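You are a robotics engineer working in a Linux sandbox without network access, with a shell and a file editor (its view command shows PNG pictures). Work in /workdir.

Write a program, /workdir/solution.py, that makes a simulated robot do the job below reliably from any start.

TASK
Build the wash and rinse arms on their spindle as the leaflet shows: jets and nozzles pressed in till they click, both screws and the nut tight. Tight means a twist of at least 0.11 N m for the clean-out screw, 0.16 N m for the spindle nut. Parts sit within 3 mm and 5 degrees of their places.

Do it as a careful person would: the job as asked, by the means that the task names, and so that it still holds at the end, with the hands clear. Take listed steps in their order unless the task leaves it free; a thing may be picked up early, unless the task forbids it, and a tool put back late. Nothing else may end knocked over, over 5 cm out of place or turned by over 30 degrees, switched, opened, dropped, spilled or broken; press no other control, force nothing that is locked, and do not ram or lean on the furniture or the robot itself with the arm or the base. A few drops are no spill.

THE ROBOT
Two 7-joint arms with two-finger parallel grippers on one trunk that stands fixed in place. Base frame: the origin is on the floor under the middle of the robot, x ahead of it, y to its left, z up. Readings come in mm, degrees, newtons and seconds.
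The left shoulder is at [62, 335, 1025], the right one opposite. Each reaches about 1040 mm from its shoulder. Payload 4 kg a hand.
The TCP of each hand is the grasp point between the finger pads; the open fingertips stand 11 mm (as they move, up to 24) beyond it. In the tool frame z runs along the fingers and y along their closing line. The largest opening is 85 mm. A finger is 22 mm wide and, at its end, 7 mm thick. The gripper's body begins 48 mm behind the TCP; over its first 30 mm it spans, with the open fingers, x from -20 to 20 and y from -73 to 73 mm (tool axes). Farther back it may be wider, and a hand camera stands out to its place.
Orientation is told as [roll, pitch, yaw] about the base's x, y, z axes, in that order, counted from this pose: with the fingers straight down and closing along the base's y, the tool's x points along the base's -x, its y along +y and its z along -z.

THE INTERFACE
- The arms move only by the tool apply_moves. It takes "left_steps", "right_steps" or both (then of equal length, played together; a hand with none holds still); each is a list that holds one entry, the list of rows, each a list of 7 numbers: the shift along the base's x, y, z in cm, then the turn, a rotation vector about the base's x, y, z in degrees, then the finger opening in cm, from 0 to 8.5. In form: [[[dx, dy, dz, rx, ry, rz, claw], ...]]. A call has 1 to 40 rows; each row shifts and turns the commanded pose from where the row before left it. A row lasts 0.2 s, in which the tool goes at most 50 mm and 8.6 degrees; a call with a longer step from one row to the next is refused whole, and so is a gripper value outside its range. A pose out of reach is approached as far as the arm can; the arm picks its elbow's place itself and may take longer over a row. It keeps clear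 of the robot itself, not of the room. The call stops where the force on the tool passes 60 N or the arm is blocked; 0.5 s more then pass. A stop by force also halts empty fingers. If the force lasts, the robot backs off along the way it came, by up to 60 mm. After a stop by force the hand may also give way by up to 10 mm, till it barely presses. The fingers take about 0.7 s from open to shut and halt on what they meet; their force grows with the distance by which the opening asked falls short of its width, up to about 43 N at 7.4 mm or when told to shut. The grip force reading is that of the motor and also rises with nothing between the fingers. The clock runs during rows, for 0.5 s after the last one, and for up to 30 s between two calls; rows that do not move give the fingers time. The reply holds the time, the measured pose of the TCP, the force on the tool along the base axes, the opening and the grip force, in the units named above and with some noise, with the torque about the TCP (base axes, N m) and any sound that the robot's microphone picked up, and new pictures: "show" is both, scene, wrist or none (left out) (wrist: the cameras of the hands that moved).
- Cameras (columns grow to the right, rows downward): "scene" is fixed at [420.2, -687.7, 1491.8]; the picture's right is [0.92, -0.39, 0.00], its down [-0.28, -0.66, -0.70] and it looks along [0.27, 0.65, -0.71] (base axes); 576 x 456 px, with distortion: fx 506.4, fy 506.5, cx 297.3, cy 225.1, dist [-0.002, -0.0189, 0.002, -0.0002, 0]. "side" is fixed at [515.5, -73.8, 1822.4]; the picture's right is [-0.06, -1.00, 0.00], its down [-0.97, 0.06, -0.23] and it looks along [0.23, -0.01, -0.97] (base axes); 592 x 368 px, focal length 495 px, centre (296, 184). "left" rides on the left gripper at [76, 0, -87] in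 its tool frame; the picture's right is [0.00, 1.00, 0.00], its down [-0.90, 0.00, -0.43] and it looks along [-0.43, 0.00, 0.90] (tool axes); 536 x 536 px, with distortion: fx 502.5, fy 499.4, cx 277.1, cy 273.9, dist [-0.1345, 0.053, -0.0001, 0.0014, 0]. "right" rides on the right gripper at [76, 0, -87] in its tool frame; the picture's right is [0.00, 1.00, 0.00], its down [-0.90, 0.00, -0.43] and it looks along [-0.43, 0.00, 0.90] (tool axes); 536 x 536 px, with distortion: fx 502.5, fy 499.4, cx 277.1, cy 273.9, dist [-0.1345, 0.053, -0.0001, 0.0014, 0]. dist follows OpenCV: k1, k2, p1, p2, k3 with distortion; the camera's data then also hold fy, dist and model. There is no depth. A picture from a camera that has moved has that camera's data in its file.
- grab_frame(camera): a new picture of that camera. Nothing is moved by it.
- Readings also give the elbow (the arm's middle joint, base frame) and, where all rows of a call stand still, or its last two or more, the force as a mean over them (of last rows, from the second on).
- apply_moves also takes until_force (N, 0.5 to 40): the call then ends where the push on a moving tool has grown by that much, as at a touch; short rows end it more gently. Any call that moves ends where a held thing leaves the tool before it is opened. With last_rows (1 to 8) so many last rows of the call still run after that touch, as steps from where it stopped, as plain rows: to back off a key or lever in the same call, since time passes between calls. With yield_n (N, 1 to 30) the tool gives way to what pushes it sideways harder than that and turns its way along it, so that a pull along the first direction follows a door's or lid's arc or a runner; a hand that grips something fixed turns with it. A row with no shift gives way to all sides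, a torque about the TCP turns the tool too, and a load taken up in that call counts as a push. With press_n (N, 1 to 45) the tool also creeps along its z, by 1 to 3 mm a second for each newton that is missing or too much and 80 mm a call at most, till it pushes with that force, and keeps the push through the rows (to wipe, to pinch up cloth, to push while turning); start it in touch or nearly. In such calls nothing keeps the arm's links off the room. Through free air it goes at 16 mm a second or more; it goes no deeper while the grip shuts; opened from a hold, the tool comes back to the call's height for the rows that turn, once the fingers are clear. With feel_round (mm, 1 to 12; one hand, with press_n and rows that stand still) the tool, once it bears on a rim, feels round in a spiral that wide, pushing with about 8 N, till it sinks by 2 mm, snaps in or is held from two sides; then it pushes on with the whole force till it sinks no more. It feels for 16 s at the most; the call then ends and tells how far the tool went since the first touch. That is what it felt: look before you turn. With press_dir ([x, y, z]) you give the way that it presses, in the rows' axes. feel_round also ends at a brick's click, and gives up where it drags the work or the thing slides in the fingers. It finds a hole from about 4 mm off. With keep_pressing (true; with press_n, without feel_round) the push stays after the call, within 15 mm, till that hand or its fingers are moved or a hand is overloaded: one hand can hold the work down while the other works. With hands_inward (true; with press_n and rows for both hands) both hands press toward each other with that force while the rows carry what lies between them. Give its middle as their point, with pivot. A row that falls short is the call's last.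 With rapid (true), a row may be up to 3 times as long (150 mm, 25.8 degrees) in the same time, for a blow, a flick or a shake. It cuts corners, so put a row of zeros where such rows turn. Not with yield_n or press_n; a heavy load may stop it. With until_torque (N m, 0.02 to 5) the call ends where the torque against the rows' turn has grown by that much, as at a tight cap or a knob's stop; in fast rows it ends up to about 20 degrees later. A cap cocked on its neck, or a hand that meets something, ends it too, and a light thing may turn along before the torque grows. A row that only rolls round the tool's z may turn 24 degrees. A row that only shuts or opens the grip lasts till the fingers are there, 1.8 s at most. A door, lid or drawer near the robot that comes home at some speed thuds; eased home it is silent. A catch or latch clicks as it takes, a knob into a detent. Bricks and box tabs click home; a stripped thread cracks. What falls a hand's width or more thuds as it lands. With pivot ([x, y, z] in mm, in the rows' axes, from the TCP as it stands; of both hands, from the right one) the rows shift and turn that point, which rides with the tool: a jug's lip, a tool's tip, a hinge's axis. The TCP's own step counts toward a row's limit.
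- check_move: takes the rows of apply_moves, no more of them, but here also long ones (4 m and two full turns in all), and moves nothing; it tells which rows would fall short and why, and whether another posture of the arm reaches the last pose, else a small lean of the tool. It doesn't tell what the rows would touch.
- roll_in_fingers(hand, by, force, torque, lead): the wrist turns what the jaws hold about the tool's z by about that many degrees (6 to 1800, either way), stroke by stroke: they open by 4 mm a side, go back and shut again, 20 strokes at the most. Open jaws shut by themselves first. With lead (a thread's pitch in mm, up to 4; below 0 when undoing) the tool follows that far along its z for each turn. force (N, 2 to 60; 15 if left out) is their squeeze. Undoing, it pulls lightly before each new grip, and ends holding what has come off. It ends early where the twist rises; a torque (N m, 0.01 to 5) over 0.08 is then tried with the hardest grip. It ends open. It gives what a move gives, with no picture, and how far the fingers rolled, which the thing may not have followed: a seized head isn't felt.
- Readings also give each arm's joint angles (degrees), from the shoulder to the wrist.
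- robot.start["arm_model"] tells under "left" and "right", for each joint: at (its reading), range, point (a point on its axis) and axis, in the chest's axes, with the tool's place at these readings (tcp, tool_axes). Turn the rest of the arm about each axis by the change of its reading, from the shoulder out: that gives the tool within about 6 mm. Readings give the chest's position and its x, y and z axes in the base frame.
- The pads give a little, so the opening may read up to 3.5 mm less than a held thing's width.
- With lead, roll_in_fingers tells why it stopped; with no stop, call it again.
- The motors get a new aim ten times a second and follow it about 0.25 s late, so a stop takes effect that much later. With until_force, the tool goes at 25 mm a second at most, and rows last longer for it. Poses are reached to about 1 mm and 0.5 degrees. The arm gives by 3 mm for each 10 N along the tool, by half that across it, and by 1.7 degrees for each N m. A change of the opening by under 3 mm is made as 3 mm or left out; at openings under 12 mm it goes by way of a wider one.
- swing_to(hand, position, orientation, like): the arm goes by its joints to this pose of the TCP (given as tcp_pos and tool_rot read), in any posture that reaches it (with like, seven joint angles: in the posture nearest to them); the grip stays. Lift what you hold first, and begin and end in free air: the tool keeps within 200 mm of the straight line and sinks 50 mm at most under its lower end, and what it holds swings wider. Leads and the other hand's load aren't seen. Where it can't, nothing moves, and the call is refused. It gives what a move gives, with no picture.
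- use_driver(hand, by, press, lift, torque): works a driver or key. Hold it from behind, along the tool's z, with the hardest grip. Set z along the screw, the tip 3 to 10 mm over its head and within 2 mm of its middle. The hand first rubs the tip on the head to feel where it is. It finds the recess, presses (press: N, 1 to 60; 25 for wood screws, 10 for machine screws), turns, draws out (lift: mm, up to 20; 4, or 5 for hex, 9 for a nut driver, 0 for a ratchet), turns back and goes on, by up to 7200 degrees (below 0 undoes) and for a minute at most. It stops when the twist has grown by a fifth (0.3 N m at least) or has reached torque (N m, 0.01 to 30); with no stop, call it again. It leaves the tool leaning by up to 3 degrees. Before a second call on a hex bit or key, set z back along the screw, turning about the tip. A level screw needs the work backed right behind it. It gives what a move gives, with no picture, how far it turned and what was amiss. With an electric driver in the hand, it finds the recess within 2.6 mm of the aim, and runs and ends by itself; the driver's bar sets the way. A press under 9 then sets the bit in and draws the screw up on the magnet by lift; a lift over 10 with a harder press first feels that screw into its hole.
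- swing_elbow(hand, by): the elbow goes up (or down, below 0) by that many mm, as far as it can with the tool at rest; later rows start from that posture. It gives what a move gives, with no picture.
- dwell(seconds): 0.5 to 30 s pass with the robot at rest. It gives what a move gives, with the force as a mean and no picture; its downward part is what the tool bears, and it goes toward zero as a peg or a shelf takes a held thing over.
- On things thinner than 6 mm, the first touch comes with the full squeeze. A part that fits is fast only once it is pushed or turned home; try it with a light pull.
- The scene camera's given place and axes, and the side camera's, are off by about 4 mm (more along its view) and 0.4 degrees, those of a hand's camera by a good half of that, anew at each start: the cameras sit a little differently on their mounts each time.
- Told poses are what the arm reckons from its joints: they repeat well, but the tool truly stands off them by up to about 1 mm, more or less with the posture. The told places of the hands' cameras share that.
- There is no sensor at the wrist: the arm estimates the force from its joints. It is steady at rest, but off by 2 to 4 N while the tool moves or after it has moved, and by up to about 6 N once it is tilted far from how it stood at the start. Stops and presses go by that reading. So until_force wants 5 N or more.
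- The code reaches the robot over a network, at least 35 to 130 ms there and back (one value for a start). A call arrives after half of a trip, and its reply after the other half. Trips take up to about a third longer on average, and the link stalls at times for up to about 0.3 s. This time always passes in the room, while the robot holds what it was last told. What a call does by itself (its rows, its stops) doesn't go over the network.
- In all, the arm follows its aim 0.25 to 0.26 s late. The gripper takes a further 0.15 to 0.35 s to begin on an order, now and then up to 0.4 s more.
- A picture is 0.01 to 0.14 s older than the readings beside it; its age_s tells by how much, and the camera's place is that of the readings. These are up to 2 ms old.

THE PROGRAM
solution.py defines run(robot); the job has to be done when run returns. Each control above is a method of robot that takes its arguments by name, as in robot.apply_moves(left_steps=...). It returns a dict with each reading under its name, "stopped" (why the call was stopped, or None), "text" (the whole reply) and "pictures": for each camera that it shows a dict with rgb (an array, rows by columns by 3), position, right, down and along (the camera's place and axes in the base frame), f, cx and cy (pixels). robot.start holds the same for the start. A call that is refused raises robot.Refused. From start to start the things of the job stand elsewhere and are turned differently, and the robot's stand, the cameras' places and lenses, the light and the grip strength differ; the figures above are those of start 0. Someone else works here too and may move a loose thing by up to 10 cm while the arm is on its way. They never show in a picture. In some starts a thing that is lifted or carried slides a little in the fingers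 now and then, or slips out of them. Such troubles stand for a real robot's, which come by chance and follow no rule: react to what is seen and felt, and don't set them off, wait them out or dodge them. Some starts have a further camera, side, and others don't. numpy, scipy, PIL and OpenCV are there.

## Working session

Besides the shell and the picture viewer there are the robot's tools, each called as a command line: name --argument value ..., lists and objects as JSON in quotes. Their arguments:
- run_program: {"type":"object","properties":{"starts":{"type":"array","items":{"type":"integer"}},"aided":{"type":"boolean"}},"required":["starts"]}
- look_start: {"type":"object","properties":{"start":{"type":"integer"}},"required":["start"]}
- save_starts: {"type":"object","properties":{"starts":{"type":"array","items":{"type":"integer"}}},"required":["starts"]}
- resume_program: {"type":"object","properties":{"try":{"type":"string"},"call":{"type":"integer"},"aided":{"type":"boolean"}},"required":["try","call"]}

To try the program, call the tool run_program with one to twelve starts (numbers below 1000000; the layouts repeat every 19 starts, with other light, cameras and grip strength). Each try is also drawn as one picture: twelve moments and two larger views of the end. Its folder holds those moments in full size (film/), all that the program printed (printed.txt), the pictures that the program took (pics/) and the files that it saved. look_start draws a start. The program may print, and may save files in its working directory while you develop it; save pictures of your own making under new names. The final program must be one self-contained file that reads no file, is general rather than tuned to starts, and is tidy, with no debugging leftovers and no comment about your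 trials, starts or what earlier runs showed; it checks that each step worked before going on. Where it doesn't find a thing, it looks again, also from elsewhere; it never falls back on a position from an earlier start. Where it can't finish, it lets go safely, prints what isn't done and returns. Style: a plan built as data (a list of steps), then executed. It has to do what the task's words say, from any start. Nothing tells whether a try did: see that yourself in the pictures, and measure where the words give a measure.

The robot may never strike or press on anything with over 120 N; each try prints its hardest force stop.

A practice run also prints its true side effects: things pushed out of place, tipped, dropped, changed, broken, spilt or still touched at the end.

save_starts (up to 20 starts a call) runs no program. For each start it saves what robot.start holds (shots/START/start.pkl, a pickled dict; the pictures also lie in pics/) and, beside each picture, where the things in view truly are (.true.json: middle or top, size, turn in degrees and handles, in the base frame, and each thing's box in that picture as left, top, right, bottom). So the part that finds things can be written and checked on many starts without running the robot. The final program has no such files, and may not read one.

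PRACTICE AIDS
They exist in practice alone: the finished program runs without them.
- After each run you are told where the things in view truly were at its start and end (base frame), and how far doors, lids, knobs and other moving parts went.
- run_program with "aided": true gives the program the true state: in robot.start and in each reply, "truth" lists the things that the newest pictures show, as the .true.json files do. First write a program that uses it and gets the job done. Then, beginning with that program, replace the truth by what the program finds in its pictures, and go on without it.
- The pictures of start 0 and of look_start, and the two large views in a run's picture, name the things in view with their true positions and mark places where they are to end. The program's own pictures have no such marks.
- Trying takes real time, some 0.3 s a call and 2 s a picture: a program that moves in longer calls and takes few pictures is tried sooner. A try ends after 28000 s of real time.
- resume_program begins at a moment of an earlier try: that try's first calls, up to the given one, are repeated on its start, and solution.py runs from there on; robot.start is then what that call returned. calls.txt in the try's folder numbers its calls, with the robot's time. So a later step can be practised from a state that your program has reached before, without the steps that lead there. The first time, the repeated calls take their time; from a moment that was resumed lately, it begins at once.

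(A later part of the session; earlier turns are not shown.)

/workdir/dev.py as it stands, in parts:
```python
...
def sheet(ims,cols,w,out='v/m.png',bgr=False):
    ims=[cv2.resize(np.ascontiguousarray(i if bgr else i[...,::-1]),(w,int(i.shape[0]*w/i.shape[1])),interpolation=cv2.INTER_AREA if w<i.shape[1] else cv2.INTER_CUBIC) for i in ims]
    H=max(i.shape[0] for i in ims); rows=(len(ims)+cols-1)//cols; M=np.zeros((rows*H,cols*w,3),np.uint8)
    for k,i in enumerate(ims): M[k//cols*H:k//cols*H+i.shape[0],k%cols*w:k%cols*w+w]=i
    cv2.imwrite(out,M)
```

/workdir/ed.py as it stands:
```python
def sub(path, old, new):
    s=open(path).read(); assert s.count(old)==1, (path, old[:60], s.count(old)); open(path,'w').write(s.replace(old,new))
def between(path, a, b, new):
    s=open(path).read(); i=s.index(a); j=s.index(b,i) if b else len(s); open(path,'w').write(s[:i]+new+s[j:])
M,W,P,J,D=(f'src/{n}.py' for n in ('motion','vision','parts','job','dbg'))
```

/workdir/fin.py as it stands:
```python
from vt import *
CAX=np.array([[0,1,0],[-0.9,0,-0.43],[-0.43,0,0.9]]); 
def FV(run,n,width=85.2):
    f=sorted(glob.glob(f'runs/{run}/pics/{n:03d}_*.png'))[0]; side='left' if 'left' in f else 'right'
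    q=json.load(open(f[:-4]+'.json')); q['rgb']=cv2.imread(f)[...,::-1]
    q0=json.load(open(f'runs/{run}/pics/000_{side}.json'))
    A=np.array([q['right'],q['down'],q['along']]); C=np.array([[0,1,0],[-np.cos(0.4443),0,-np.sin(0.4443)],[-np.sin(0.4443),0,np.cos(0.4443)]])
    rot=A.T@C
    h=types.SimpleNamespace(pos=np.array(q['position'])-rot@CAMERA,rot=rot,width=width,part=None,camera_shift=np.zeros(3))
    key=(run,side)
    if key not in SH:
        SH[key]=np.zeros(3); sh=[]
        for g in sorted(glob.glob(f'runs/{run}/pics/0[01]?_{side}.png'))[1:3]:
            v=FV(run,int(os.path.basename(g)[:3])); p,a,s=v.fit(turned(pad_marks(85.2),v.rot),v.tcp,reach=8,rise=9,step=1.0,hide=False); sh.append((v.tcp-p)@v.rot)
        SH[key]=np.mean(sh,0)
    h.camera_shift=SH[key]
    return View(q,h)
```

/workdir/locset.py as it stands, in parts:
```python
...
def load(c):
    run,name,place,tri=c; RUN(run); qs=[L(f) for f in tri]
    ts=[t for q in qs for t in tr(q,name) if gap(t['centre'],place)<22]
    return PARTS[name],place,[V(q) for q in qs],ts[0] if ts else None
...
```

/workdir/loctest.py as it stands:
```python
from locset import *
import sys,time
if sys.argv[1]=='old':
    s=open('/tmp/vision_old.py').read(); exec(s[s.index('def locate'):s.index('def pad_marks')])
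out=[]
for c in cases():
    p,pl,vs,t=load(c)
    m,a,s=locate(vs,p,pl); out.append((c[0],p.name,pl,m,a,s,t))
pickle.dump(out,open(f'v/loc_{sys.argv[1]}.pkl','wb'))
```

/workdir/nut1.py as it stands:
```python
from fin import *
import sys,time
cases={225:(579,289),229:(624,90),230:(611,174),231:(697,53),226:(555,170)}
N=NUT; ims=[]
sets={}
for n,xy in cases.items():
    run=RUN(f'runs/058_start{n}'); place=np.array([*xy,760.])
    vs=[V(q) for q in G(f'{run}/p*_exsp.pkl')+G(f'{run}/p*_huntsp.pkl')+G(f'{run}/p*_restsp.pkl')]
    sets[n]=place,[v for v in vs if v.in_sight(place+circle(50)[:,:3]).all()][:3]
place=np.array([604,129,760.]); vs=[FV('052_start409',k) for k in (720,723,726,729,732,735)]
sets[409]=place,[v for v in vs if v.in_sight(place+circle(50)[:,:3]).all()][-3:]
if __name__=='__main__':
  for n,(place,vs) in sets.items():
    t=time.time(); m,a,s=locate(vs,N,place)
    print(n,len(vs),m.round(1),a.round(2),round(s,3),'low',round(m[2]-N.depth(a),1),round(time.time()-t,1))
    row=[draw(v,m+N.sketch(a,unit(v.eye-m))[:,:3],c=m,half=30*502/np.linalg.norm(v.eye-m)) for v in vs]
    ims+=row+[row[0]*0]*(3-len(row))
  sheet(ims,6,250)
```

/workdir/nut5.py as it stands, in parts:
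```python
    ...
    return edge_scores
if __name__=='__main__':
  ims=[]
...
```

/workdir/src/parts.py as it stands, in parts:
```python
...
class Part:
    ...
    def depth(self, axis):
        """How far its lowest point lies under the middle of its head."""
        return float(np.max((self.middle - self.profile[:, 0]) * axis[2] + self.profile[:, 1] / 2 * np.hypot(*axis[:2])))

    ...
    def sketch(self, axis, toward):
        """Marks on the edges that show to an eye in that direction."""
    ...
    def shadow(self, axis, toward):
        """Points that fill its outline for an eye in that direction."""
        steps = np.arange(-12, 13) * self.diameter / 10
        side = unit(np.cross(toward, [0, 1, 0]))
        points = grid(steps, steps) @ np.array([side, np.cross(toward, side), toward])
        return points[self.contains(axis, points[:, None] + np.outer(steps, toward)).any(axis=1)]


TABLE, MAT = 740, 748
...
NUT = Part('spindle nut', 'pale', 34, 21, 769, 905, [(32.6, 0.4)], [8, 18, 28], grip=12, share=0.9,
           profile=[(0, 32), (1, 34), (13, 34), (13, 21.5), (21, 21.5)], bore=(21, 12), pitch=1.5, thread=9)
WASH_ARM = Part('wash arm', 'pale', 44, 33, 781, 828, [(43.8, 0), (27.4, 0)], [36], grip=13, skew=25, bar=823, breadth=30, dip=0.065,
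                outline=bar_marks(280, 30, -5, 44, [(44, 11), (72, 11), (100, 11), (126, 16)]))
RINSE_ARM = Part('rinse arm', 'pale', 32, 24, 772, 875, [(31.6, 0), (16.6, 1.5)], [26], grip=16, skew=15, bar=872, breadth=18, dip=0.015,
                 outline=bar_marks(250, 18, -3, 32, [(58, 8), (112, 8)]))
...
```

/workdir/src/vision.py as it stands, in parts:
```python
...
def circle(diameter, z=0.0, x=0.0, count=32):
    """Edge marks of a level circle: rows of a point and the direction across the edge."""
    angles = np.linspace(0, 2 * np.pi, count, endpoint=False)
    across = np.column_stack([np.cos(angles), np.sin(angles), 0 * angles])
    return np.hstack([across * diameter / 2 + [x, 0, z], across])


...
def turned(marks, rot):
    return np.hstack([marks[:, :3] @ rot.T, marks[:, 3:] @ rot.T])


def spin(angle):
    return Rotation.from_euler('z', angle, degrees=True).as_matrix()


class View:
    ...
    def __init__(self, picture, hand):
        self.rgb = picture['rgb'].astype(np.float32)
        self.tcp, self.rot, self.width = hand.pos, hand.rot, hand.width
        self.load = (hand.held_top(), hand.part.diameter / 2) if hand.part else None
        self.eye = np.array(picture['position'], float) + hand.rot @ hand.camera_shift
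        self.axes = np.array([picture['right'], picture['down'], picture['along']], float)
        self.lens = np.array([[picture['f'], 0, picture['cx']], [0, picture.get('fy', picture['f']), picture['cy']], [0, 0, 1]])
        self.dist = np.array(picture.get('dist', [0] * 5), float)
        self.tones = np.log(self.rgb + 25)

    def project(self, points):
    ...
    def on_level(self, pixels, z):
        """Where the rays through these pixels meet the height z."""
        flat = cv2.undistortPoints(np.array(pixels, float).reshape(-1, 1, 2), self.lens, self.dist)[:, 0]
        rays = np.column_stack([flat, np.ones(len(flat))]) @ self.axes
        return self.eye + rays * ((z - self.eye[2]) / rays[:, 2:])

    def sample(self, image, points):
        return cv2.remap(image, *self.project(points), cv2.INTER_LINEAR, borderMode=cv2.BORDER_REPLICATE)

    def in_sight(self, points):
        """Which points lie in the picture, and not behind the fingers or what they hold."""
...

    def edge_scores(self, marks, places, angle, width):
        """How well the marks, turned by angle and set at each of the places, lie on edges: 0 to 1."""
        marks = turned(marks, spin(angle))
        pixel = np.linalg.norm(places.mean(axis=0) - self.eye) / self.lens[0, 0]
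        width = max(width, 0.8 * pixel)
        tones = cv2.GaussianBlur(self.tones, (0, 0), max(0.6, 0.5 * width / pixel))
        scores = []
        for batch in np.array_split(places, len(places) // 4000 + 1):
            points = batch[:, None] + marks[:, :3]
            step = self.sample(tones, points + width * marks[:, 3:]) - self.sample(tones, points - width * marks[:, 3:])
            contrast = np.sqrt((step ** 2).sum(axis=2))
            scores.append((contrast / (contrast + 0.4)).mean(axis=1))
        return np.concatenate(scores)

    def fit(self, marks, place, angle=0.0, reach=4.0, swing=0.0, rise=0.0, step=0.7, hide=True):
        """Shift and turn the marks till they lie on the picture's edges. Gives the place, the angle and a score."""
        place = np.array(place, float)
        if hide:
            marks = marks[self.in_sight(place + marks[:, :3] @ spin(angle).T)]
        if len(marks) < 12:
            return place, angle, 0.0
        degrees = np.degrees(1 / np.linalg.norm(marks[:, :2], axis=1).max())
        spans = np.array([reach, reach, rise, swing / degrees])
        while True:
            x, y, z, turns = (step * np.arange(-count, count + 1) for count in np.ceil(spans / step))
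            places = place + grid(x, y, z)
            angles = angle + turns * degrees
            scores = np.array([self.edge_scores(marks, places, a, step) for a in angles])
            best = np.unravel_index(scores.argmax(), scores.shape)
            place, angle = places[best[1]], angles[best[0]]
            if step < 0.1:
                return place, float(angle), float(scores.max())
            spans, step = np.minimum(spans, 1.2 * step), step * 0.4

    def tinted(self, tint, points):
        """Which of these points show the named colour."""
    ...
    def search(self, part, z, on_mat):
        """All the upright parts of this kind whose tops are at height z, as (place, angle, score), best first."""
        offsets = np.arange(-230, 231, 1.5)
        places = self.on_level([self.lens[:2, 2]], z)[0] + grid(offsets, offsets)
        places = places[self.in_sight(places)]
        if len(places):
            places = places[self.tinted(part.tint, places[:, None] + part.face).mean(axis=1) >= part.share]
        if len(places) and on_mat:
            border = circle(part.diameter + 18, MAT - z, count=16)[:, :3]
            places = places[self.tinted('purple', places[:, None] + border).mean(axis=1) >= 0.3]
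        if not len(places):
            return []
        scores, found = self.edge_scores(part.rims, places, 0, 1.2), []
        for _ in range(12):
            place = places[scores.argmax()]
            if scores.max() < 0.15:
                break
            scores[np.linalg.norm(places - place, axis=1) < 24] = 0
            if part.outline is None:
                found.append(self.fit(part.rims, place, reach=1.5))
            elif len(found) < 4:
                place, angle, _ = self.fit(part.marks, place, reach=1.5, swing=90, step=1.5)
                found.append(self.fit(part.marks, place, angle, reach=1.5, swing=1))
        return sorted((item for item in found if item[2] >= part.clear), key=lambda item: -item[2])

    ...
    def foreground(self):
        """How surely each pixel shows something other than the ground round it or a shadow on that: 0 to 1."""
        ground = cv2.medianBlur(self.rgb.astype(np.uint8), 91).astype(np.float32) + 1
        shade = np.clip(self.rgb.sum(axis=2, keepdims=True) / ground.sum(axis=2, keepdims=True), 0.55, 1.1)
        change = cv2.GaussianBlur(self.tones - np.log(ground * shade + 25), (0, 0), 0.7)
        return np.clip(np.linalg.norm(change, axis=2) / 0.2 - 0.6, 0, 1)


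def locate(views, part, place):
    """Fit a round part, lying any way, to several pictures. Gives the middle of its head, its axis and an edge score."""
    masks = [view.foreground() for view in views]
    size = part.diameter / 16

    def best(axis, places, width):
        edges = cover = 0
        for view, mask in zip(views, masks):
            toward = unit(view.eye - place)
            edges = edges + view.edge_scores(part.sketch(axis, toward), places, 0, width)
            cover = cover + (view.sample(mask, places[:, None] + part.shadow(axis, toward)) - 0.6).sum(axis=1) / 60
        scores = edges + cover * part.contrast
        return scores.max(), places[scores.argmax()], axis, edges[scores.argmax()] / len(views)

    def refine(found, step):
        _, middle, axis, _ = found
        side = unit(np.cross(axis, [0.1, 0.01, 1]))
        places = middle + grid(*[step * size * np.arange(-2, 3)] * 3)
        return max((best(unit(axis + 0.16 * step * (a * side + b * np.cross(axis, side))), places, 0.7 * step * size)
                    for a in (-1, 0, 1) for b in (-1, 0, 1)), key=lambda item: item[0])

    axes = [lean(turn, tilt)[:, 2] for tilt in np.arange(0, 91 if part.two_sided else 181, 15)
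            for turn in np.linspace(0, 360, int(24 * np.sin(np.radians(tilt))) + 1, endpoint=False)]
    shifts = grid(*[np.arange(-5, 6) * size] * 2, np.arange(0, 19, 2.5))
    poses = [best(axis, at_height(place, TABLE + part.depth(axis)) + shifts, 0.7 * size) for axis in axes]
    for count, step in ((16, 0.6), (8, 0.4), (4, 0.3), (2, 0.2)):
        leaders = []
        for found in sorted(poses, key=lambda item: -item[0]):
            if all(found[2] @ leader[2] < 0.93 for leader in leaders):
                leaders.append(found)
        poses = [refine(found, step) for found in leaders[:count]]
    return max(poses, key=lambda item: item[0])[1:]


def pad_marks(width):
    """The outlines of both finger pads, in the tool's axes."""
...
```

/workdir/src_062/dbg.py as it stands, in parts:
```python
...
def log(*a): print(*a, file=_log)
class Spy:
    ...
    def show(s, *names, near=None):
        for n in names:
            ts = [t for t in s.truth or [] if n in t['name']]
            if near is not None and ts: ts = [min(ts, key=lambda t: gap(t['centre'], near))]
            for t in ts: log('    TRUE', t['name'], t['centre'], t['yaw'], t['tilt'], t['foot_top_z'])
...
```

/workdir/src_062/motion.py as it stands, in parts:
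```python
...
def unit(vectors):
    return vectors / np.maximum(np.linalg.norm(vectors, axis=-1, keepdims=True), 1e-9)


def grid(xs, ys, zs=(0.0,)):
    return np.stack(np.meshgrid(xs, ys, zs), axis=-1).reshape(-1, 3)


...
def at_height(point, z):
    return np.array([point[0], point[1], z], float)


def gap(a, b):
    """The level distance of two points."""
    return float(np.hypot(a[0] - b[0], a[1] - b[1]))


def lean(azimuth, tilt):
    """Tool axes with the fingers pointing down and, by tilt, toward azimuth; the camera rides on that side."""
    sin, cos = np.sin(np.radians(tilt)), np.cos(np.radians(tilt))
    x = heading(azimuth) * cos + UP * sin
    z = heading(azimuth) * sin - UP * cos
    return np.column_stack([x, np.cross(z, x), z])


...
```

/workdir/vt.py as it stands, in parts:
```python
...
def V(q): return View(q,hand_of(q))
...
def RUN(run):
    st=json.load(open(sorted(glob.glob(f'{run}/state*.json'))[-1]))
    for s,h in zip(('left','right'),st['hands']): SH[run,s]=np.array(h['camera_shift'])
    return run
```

View /workdir/v/m.png

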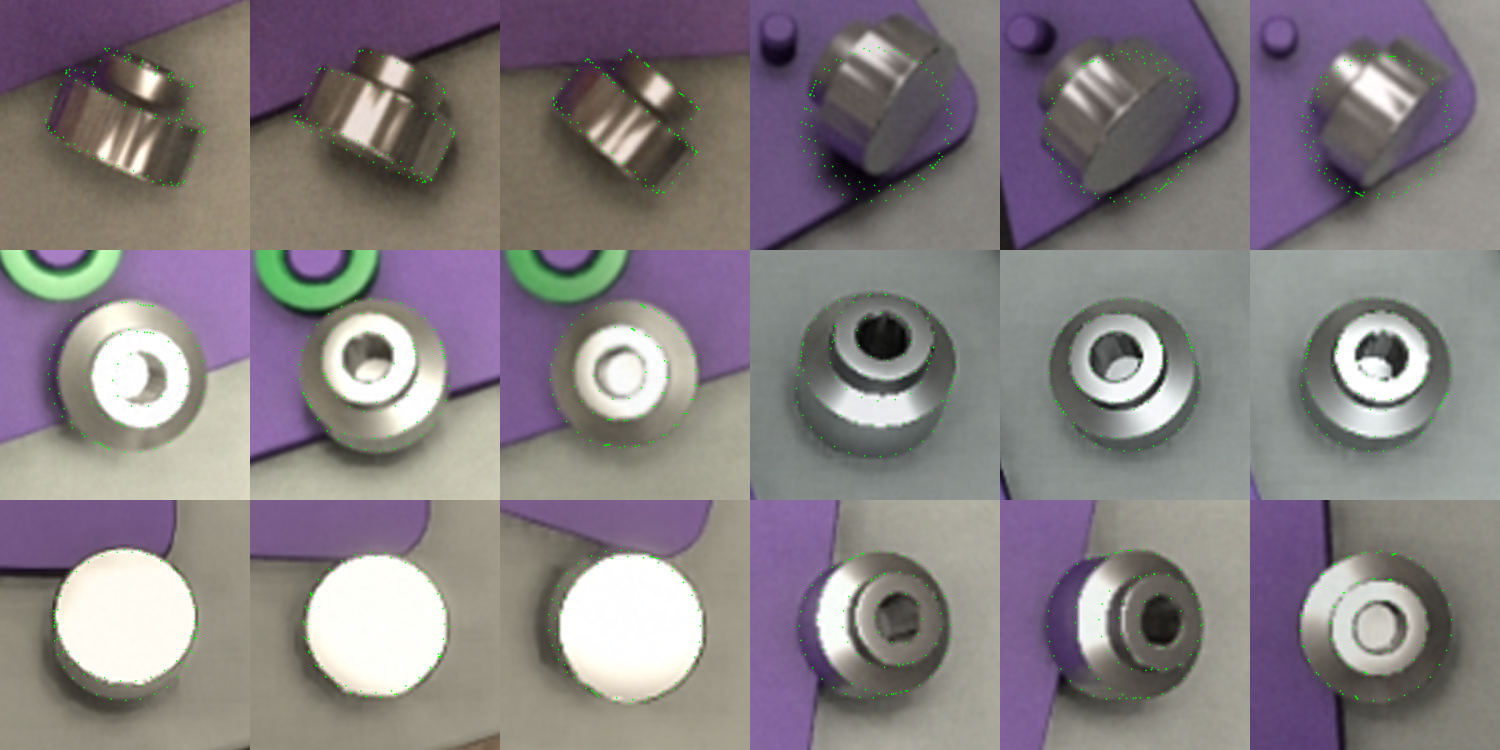

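```bash
cd /workdir && pkill -f "loctest.py new"; python - <<'E'
from ed import *
sub(W,"""        tones = cv2.GaussianBlur(self.tones, (0, 0), max(0.6, 0.5 * width / pixel))
        scores = []
""","""        blur = round(max(0.6, 0.5 * width / pixel), 1)
        if blur not in self.blurred:
            self.blurred[blur] = cv2.GaussianBlur(self.tones, (0, 0), blur)
        tones, scores = self.blurred[blur], []
""")
sub(W,"self.tones = np.log(self.rgb + 25)","self.tones, self.blurred = np.log(self.rgb + 25), {}")
between(W,"def locate(","def pad_marks",'''def locate(views, part, place):
    """Fit a round part, lying any way, to several pictures. Gives the middle of its head, its axis and an edge score."""
    masks = [view.foreground() for view in views]
    size = part.diameter / 16

    def best(axis, places, *steps):
        """The best of these places for this axis, searched again round the best one at each finer step."""
        shapes = [(part.sketch(axis, unit(view.eye - place)), part.shadow(axis, unit(view.eye - place))) for view in views]
        for step in steps:
            places = places if places.ndim == 2 else places + grid(*[step * size * np.arange(-2, 3)] * 3)
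            edges = sum(view.edge_scores(marks, places, 0, 0.8 * step * size) for view, (marks, _) in zip(views, shapes))
            cover = sum((view.sample(mask, places[:, None] + fill) - 0.6).sum(axis=1) for view, mask, (_, fill) in zip(views, masks, shapes))
            scores = edges + cover * part.contrast / 60
            places = places[scores.argmax()]
        return scores.max(), places, axis, edges[scores.argmax()] / len(views)

    def refine(middle, axis, step):
        side = unit(np.cross(axis, [0.1, 0.01, 1]))
        return max((best(unit(axis + 0.2 * step * (a * side + b * np.cross(axis, side))), middle, step)
                    for a in (-1, 0, 1) for b in (-1, 0, 1)), key=lambda item: item[0])

    axes = [lean(turn, tilt)[:, 2] for tilt in np.arange(0, 91 if part.two_sided else 181, 15)
            for turn in np.linspace(0, 360, int(24 * np.sin(np.radians(tilt))) + 1, endpoint=False)]
    shifts = grid(*[np.arange(-5, 6) * size] * 2, np.arange(0, 19, 3.0))
    poses = [best(axis, at_height(place, TABLE + part.depth(axis)) + shifts, 1.0, 0.4) for axis in axes]
    for count, step in ((16, 0.45), (8, 0.3), (3, 0.2)):
        leaders = []
        for _, middle, axis, _ in sorted(poses, key=lambda item: -item[0]):
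            if all(axis @ other < 0.93 for _, other in leaders):
                leaders.append((middle, axis))
        poses = [refine(middle, axis, step) for middle, axis in leaders[:count]]
    return max(poses, key=lambda item: item[0])[1:]


''')
E
python nut1.py
```

```text
225 3 [576.6 288.2 756.3] [ 0.77 -0.63 -0.07] 0.333 low 738.9 7.1
229 3 [621.9  88.6 764.2] [ 0.86  0.49 -0.17] 0.297 low 746.4 7.1
230 3 [611.8 173.6 755.4] [0. 0. 1.] 0.43 low 748.4 7.1
231 3 [697.4  50.4 747. ] [0. 0. 1.] 0.503 low 740.0 7.0
226 3 [555.2 169.6 753.4] [-0.02 -0.02 -1.  ] 0.554 low 739.1 6.9
409 3 [605.9 128.2 750.7] [-0.14 -0.27  0.95] 0.466 low 739.2 6.8
```

```bash
cd /workdir && cat > nut7.py <<'E'
from fin import *
cases={225:(576,288),229:(622,88),230:(612,174),231:(697,50),226:(555,170)}
H=[]
for n,xy in cases.items():
    run=RUN(f'runs/058_start{n}')
    for q in G(f'{run}/p*_huntsp.pkl'): H.append((n,V(q),np.array([*xy,760.])))
for k in (720,723,726): H.append((409,FV('052_start409',k),np.array([606,128,755.])))
def blobs(self,part):
    offsets, z = np.arange(-260, 261, 1.5), TABLE + 6 + part.diameter / 2
    places = (self.on_level([self.lens[:2, 2]], z)[0] + grid(offsets, offsets)).reshape(len(offsets), -1, 3)
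    shown = self.sample(self.foreground(), places) * self.tinted('pale', places)
    size = part.diameter / 1.5
    shown = cv2.morphologyEx(shown, cv2.MORPH_CLOSE, cv2.getStructuringElement(cv2.MORPH_ELLIPSE, (7, 7)))
    strength = cv2.GaussianBlur(shown, (0, 0), 0.3 * size) - cv2.GaussianBlur(shown, (0, 0), size)
    peaks = (strength == cv2.dilate(strength, np.ones((int(1.5 * size),) * 2))) & (strength > 0.06) & self.in_sight(places)
    return [(p,s,self.fit(circle(part.diameter), p, reach=part.diameter / 5, step=1.0)[2]) for p,s in zip(places[peaks],strength[peaks]) if 525<p[0]<940]
if __name__=='__main__':
  ims=[]
  for n,v,p in H:
    im=v.rgb.astype(np.uint8).copy(); bs=blobs(v,NUT)
    print(n,'true',[(round(float(s),2),round(f,2),round(gap(b,p),1)) for b,s,f in bs if gap(b,p)<15],'false',[(round(float(s),2),round(f,2)) for b,s,f in bs if gap(b,p)>=15])
    for b,s,f in bs:
        u,r=v.project(b); cv2.circle(im,(int(u),int(r)),24,(0,255,0) if f>0.2 else (255,0,0),1); cv2.putText(im,f'{s:.2f}/{f:.2f}',(int(u)-30,int(r)-26),0,0.5,(255,255,0),1)
    ims.append(im)
  sheet(ims,4,400)
E
python nut7.py
```

```text
225 true [] false [(0.29, 0.27), (0.39, 0.29), (0.43, 0.36), (0.47, 0.26), (0.38, 0.3), (0.42, 0.24), (0.43, 0.18), (0.13, 0.25)]
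229 true [(0.32, 0.29, 5.1)] false [(0.32, 0.3), (0.4, 0.28), (0.36, 0.26), (0.08, 0.1), (0.46, 0.28), (0.48, 0.36), (0.35, 0.29), (0.41, 0.25), (0.19, 0.29), (0.46, 0.2)]
230 true [(0.49, 0.33, 2.9)] false [(0.33, 0.26), (0.28, 0.25), (0.31, 0.19), (0.47, 0.23), (0.36, 0.25), (0.33, 0.26), (0.43, 0.22), (0.21, 0.13), (0.34, 0.2)]
231 true [(0.37, 0.48, 5.0)] false [(0.34, 0.27), (0.36, 0.28), (0.47, 0.23), (0.38, 0.25), (0.43, 0.21), (0.21, 0.13), (0.44, 0.2), (0.11, 0.23), (0.4, 0.2)]
226 true [(0.61, 0.48, 1.0)] false [(0.39, 0.26), (0.46, 0.25), (0.33, 0.28), (0.41, 0.23), (0.42, 0.25), (0.14, 0.24), (0.42, 0.21), (0.07, 0.1), (0.35, 0.17)]
409 true [(0.29, 0.37, 8.0)] false [(0.24, 0.26), (0.12, 0.2), (0.45, 0.21)]
409 true [(0.28, 0.39, 7.5)] false [(0.21, 0.1), (0.41, 0.21)]
409 true [(0.47, 0.43, 2.5)] false [(0.49, 0.3), (0.48, 0.2), (0.22, 0.24), (0.15, 0.42), (0.4, 0.33), (0.11, 0.2), (0.07, 0.17), (0.35, 0.19), (0.31, 0.27), (0.38, 0.26), (0.21, 0.1)]
```

View /workdir/v/m.png

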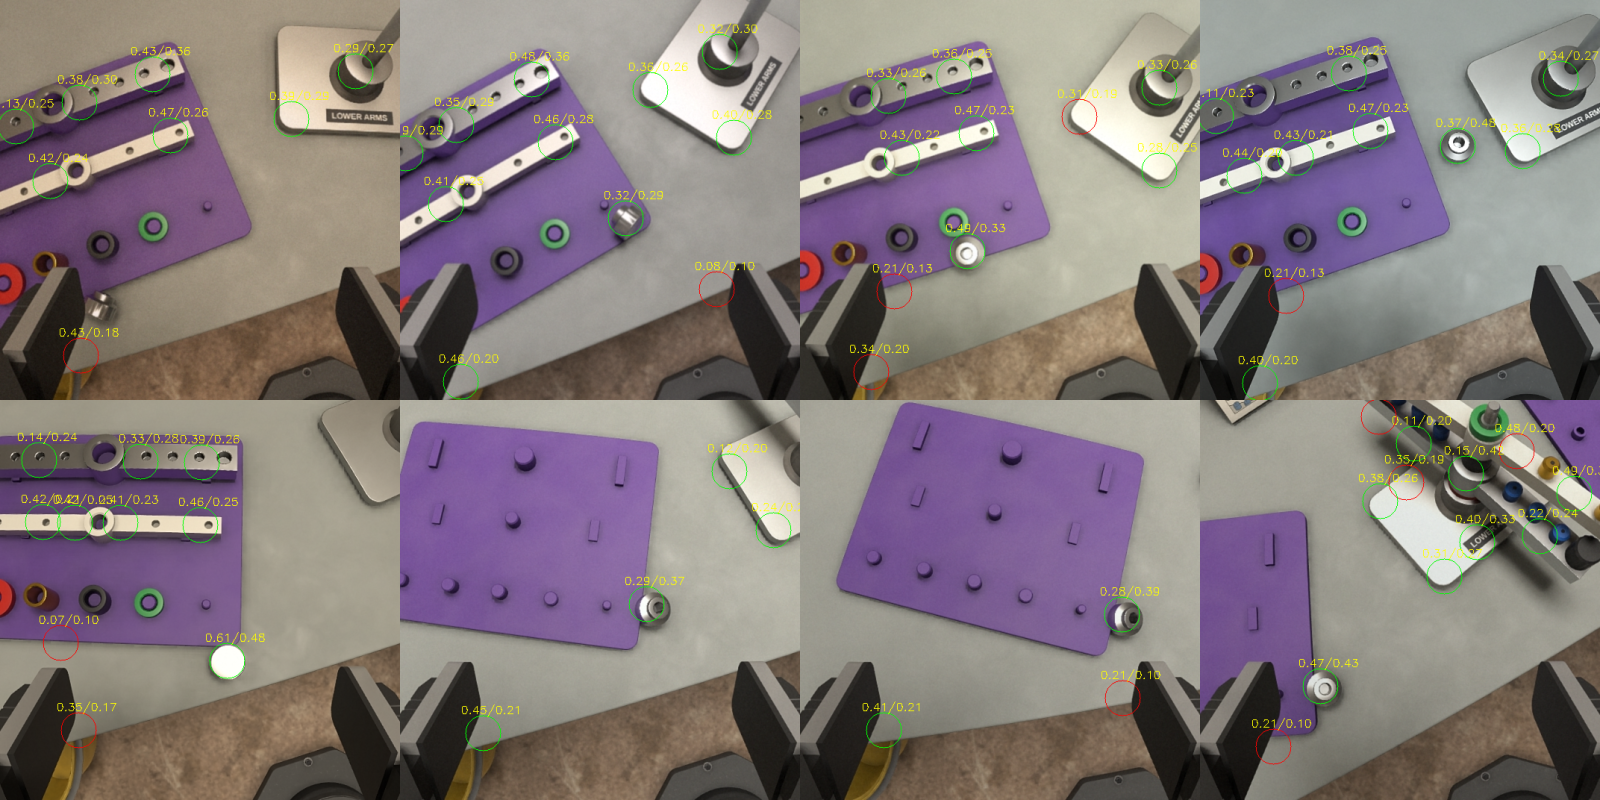

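```bash
cd /workdir && cat > nut8.py <<'E'
from nut7 import *
from nut1 import sets
def feats(vs,place):
    m,a,s=locate(vs,NUT,place)
    sk=[NUT.sketch(a,unit(v.eye-m)) for v in vs]
    f=lambda pl,w: sum(v.edge_scores(k,pl,0,w) for v,k in zip(vs,sk))/len(vs)
    ring=m+circle(5,count=12)[:,:3]
    # share of marks with an edge
    cs=[]
    for v,k in zip(vs,sk):
        cs+= [v.edge_scores(k[i:i+1],m[None],0,0.6)[0] for i in range(len(k))]
    cs=np.array(cs)
    return m.round(1),a.round(2),'score %.3f ring %.3f prom %.3f q25 %.3f low %.1f'%(s,f(ring,0.3).mean(),s-f(ring,0.3).mean(),np.quantile(cs,0.25),m[2]-NUT.depth(a))
for n,(place,vs) in sets.items(): print('TRUE',n,*feats(vs,place),flush=True)
vs=[FV('052_start409',k) for k in (729,732,735)]
for b,s,f in blobs(vs[1],NUT):
    if all(v.in_sight(b+circle(40)[:,:3]).all() for v in vs): print('409',b.round(),*feats(vs,b),flush=True)
for n in (231,229,230):
    run=RUN(f'runs/058_start{n}'); al=[V(q) for q in G(f'{run}/p*_exsp.pkl')+G(f'{run}/p*_huntsp.pkl')+G(f'{run}/p*_exwa.pkl')]
    for b,s,f in blobs(al[3],NUT):
        vs=[v for v in al if v.in_sight(b+circle(40)[:,:3]).all()][:3]
        if len(vs)>=2 and b[1]<60: print(n,len(vs),b.round(),*feats(vs,b),flush=True)
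E
python nut8.py; cat /tmp/lo.txt; ls v/loc_*
```

```text
TRUE 225 [576.6 288.2 756.3] [ 0.77 -0.63 -0.07] score 0.333 ring 0.211 prom 0.122 q25 0.232 low 738.9
TRUE 229 [621.9  88.6 764.2] [ 0.86  0.49 -0.17] score 0.297 ring 0.184 prom 0.113 q25 0.194 low 746.4
TRUE 230 [611.8 173.6 755.4] [0. 0. 1.] score 0.430 ring 0.210 prom 0.220 q25 0.318 low 748.4
TRUE 231 [697.4  50.4 747. ] [0. 0. 1.] score 0.503 ring 0.252 prom 0.251 q25 0.366 low 740.0
TRUE 226 [555.2 169.6 753.4] [-0.02 -0.02 -1.  ] score 0.554 ring 0.272 prom 0.283 q25 0.494 low 739.1
TRUE 409 [605.9 128.2 750.7] [-0.14 -0.27  0.95] score 0.466 ring 0.242 prom 0.224 q25 0.350 low 739.2
409 [660. -81. 763.] [660.  -84.4 763.3] [-0.95 -0.16 -0.26] score 0.376 ring 0.203 prom 0.173 q25 0.062 low 745.3
231 3 [729. -81. 763.] [716.9 -71.  773.4] [-0.41  0.44 -0.8 ] score 0.312 ring 0.216 prom 0.096 q25 0.090 low 755.8
231 3 [666.  -9. 763.] [673.2 -17.9 755.2] [ 0.21 -0.57 -0.8 ] score 0.230 ring 0.137 prom 0.093 q25 0.014 low 737.5
231 3 [693.  53. 763.] [697.4  50.2 747. ] [0. 0. 1.] score 0.507 ring 0.252 prom 0.256 q25 0.372 low 740.0
229 3 [760. -77. 763.] [746.4 -65.8 772.8] [-0.23  0.63 -0.74] score 0.343 ring 0.250 prom 0.092 q25 0.107 low 755.2
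229 3 [664. -47. 763.] [666.7 -44.  752.2] [-0.64  0.7  -0.32] score 0.239 ring 0.174 prom 0.065 q25 0.020 low 734.2
229 3 [745.  13. 763.] [750.6   2.7 753.8] [-0.27 -0.63 -0.72] score 0.221 ring 0.132 prom 0.090 q25 0.011 low 736.2
229 2 [529.  34. 763.] [526.   40.3 780.3] [1.   0.   0.06] score 0.211 ring 0.096 prom 0.115 q25 0.021 low 763.0
230 3 [710. -81. 763.] [701.  -68.2 772.5] [-0.37  0.52 -0.77] score 0.307 ring 0.216 prom 0.091 q25 0.085 low 754.9
230 2 [625. -41. 763.] [632.3 -48.5 751.9] [ 0.14 -0.25 -0.96] score 0.224 ring 0.133 prom 0.091 q25 0.007 low 735.5
230 3 [707.  16. 763.] [705.7  10.6 752.2] [-0.45  0.8  -0.4 ] score 0.199 ring 0.144 prom 0.054 q25 0.013 low 734.3ls: cannot access 'v/loc_*': No such file or directory
```

```bash
cd /workdir && python - <<'E'
from ed import *
sub(W,'''    def edge_scores(self, marks, places, angle, width):
        """How well the marks, turned by angle and set at each of the places, lie on edges: 0 to 1."""
        marks = turned(marks, spin(angle))
''','''    def edges(self, marks, places, width):
        """How well each mark, set at each of the places, lies on an edge: 0 to 1."""
''')
sub(W,"""            scores.append((contrast / (contrast + 0.4)).mean(axis=1))
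""","""            scores.append(contrast / (contrast + 0.4))
""")
sub(W,"self.edge_scores(marks, places, a, step) for a in angles","self.edges(turned(marks, spin(a)), places, step).mean(axis=1) for a in angles")
sub(W,"self.edge_scores(part.rims, places, 0, 1.2), []","self.edges(part.rims, places, 1.2).mean(axis=1), []")
sub(W,'''Gives the middle of its head, its axis and an edge score."""''','''Gives the middle of its head, its axis and how well its fainter edges show."""''')
sub(W,"""            edges = sum(view.edge_scores(marks, places, 0, 0.8 * step * size) for view, (marks, _) in zip(views, shapes))
""","""            edges = np.hstack([view.edges(marks, places, 0.8 * step * size) for view, (marks, _) in zip(views, shapes)])
""")
sub(W,"scores = edges + cover * part.contrast / 60","scores = len(views) * edges.mean(axis=1) + cover * part.contrast / 60")
sub(W,"edges[scores.argmax()] / len(views)\n","np.quantile(edges[scores.argmax()], 0.25)\n")
E
grep -n "edge_scores" src/*.py; sleep 200; ls v/loc_*; cat /tmp/lo.txt; ps aux | grep loctest | head -3
```

```text
src/stray0.py:49:        scores = sum(view.edge_scores(sketch(part, axis, unit(view.eye - place)), places, 0, width) for view in views)
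src/stray0.py:96:            ed = ed + view.edge_scores(sketch(part, axis, toward), places, 0, width)
v/loc_old.pkl
agent    14877  0.0  0.0   4320  2704 ?        S    01:56   0:00 grep loctest
```

```bash
cd /workdir && cat > loctest.py <<'E'
from locset import *
import sys,time
out=[]; k=int(sys.argv[1])
for i,c in enumerate(cases()):
    if i%2!=k: continue
    p,pl,vs,t=load(c)
    m,a,s=locate(vs,p,pl); out.append((i,c[0],p.name,pl,m,a,s,t))
pickle.dump(out,open(f'v/loc_new{k}.pkl','wb'))
E
(OMP_NUM_THREADS=1 python loctest.py 0 > /tmp/l0.txt 2>&1 &) ; OMP_NUM_THREADS=1 timeout 570 python loctest.py 1; ls v/loc_*
```

```text
v/loc_old.pkl
```

```bash
cd /workdir; ls v/loc_*; for f in $(grep -l "left the tool" runs/*/log.txt); do grep -B2 -m2 "left the tool" $f | grep -E "^ [0-9]+ [lr] " | sed -E 's/\{[^}]*\}//' | awk -v r=${f:5:13} '{printf "%s %s %s %s %s %s | ", (NR==1?r:""),$2,$3,$4,$5,$6}'; grep -m1 "slipped" $f; done | cut -c1-220; cat /tmp/l0.txt
```

```text
v/loc_old.pkl
024_start100/ l 5 [816.3, 215.0, 792.3] |  l 1 [816.1, 215.3, 792.7] |  l 6 [817.0, 215.7, 831.4] | 024_start104/ l 6 [607.7, 281.2, 787.6] |  l 1 [607.7, 281.1, 787.5] |  l 6 [607.9, 280.4, 832.4] | 024_start106/ r 12 [
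030_start301/ l 5 [635.7, 154.7, 781.9] |  l 1 [635.4, 154.7, 782.2] |  l 6 [635.8, 153.8, 821.4] | TROUBLE the spindle nut has slipped out of the fingers
030_start305/ r 3 [668.6, -134.9, 908.8] | 030_start306/ l 5 [800.7, 230.7, 792.7] |  l 1 [800.6, 230.8, 792.9] |  l 6 [800.8, 231.4, 824.3] |  l 5 [801.0, 230.7, 791.9] |  l 1 [800.8, 230.8, 792.3] |  l 6 [800.4, 230.9,
042_start306/ r 6 [573.8, -349.0, 812.6] |  r 6 [573.3, -349.2, 935.5] | TROUBLE the wash jet has slipped out of the fingers
042_start307/ r 11 [565.3, -151.1, 898.6] | TROUBLE the clean-out screw has slipped out of the fingers
042_start309/ r 8 [702.3, -161.0, 938.0] | TROUBLE the rinse nozzle has slipped out of the fingers
045_start300/ l 7 [616.5, 310.7, 787.7] |  l 1 [616.5, 310.7, 788.0] |  l 6 [616.5, 310.3, 834.4] |  l 7 [617.5, 310.6, 788.2] |  l 1 [617.3, 310.6, 788.1] |  l 6 [617.8, 311.0, 834.2] | TROUBLE the bearing bush has slip
045_start313/ r 4 [722.7, -315.6, 786.5] |  r 1 [722.6, -315.6, 786.6] |  r 6 [722.4, -316.1, 827.5] | TROUBLE the wash jet has slipped out of the fingers
045_start314/ l 16 [684.4, 310.9, 990.8] | TROUBLE the bearing bush has slipped out of the fingers
046_start327/ l 5 [805.7, 281.8, 791.8] |  l 1 [805.3, 281.6, 792.2] |  l 6 [804.9, 281.8, 838.1] | TROUBLE the wash arm has slipped out of the fingers
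048_start332/ l 5 [774.1, 279.0, 791.9] |  l 1 [774.0, 279.0, 792.1] |  l 6 [773.7, 278.5, 827.2] | TROUBLE the wash arm has slipped out of the fingers
048_start336/ l 16 [613.6, 305.3, 962.5] |  r 10 [727.5, -230.9, 892.0] | TROUBLE the bearing bush has slipped out of the fingers
048_start337/ l 5 [812.6, 238.3, 792.2] |  l 1 [812.6, 238.6, 792.3] |  l 6 [812.4, 239.1, 838.0] |  r 10 [733.1, -264.8, 891.8] | TROUBLE the wash arm has slipped out of the fingers
048_start338/ l 7 [616.2, 311.3, 788.6] |  l 1 [616.1, 311.3, 788.5] |  l 6 [616.2, 311.7, 834.2] | TROUBLE the bearing bush has slipped out of the fingers
048_start340/ r 9 [625.8, -155.5, 892.4] | TROUBLE the wash jet has slipped out of the fingers
048_start342/ r 7 [599.7, -345.2, 1030.1] |  l 17 [634.7, 324.1, 989.8] | TROUBLE the thrust washer has slipped out of the fingers
049_start1/lo r 8 [758.3, -198.5, 937.6] |  r 6 [751.1, -315.4, 814.7] | TROUBLE the rinse nozzle has slipped out of the fingers
058_start228/ l 5 [713.0, 251.0, 781.7] |  l 1 [712.9, 251.2, 781.5] |  l 6 [713.1, 250.7, 826.9] | TROUBLE the rinse arm has slipped out of the fingers
```

```bash
cd /workdir && cp -r src /tmp/src_loc && (OMP_NUM_THREADS=1 nohup python loctest.py 1 > /tmp/l1.txt 2>&1 &) ; cat > arm1.py <<'E'
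from fin import *
A={}
for n in range(220,232):
    run=RUN(f'runs/058_start{n}')
    for tag,arm in (('wa',WASH_ARM),('ri',RINSE_ARM)):
        qs=G(f'{run}/p*_hunt{tag}.pkl')
        if qs:
            ex=G(f'{run}/p*_ex{tag}.pkl'); t=[t for q in ex+qs for t in tr(q,arm.name)]
            A[n]=arm,V(qs[0]),[V(q) for q in ex],t[0] if t else None
if __name__=='__main__':
    for n,(arm,h,ex,t) in A.items(): print(n,arm.name,len(ex),t and {k:t[k] for k in ('centre','yaw','tilt','foot_top_z','size') if k in t})
    sheet([h.rgb.astype(np.uint8) for arm,h,ex,t in A.values()],4,400)
E
python arm1.py
```

```text
220 wash arm 3 {'centre': [777.0, 121.0, 764.0], 'yaw': -81.0, 'tilt': 0, 'foot_top_z': [748.0, 781.0], 'size': [280.0, 44.0, 33.0]}
221 wash arm 3 {'centre': [806.0, 71.0, 763.0], 'yaw': -53.0, 'tilt': 174, 'foot_top_z': [733.0, 793.0], 'size': [280.0, 44.0, 33.0]}
222 wash arm 3 {'centre': [763.0, 197.0, 764.0], 'yaw': -77.0, 'tilt': 0, 'foot_top_z': [748.0, 781.0], 'size': [280.0, 44.0, 33.0]}
223 wash arm 3 {'centre': [799.0, 244.0, 773.0], 'yaw': -108.0, 'tilt': 31, 'foot_top_z': [739.0, 807.0], 'size': [280.0, 44.0, 33.0]}
224 rinse arm 3 {'centre': [669.0, 264.0, 764.0], 'yaw': -91.0, 'tilt': 90, 'foot_top_z': [741.0, 787.0], 'size': [250.0, 32.0, 24.0]}
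225 wash arm 3 {'centre': [751.0, 156.0, 774.0], 'yaw': -69.0, 'tilt': 8, 'foot_top_z': [743.0, 806.0], 'size': [280.0, 44.0, 33.0]}
226 wash arm 3 {'centre': [798.0, 232.0, 764.0], 'yaw': -109.0, 'tilt': 0, 'foot_top_z': [748.0, 781.0], 'size': [280.0, 44.0, 33.0]}
227 rinse arm 3 {'centre': [769.0, 258.0, 760.0], 'yaw': -117.0, 'tilt': 0, 'foot_top_z': [748.0, 772.0], 'size': [250.0, 32.0, 24.0]}
229 wash arm 3 {'centre': [769.0, 126.0, 768.0], 'yaw': -78.0, 'tilt': 10, 'foot_top_z': [747.0, 789.0], 'size': [280.0, 44.0, 33.0]}
230 wash arm 3 {'centre': [770.0, 123.0, 768.0], 'yaw': -92.0, 'tilt': 10, 'foot_top_z': [741.0, 794.0], 'size': [280.0, 44.0, 33.0]}
231 wash arm 3 {'centre': [774.0, 128.0, 773.0], 'yaw': -83.0, 'tilt': 8, 'foot_top_z': [743.0, 803.0], 'size': [280.0, 44.0, 33.0]}
```

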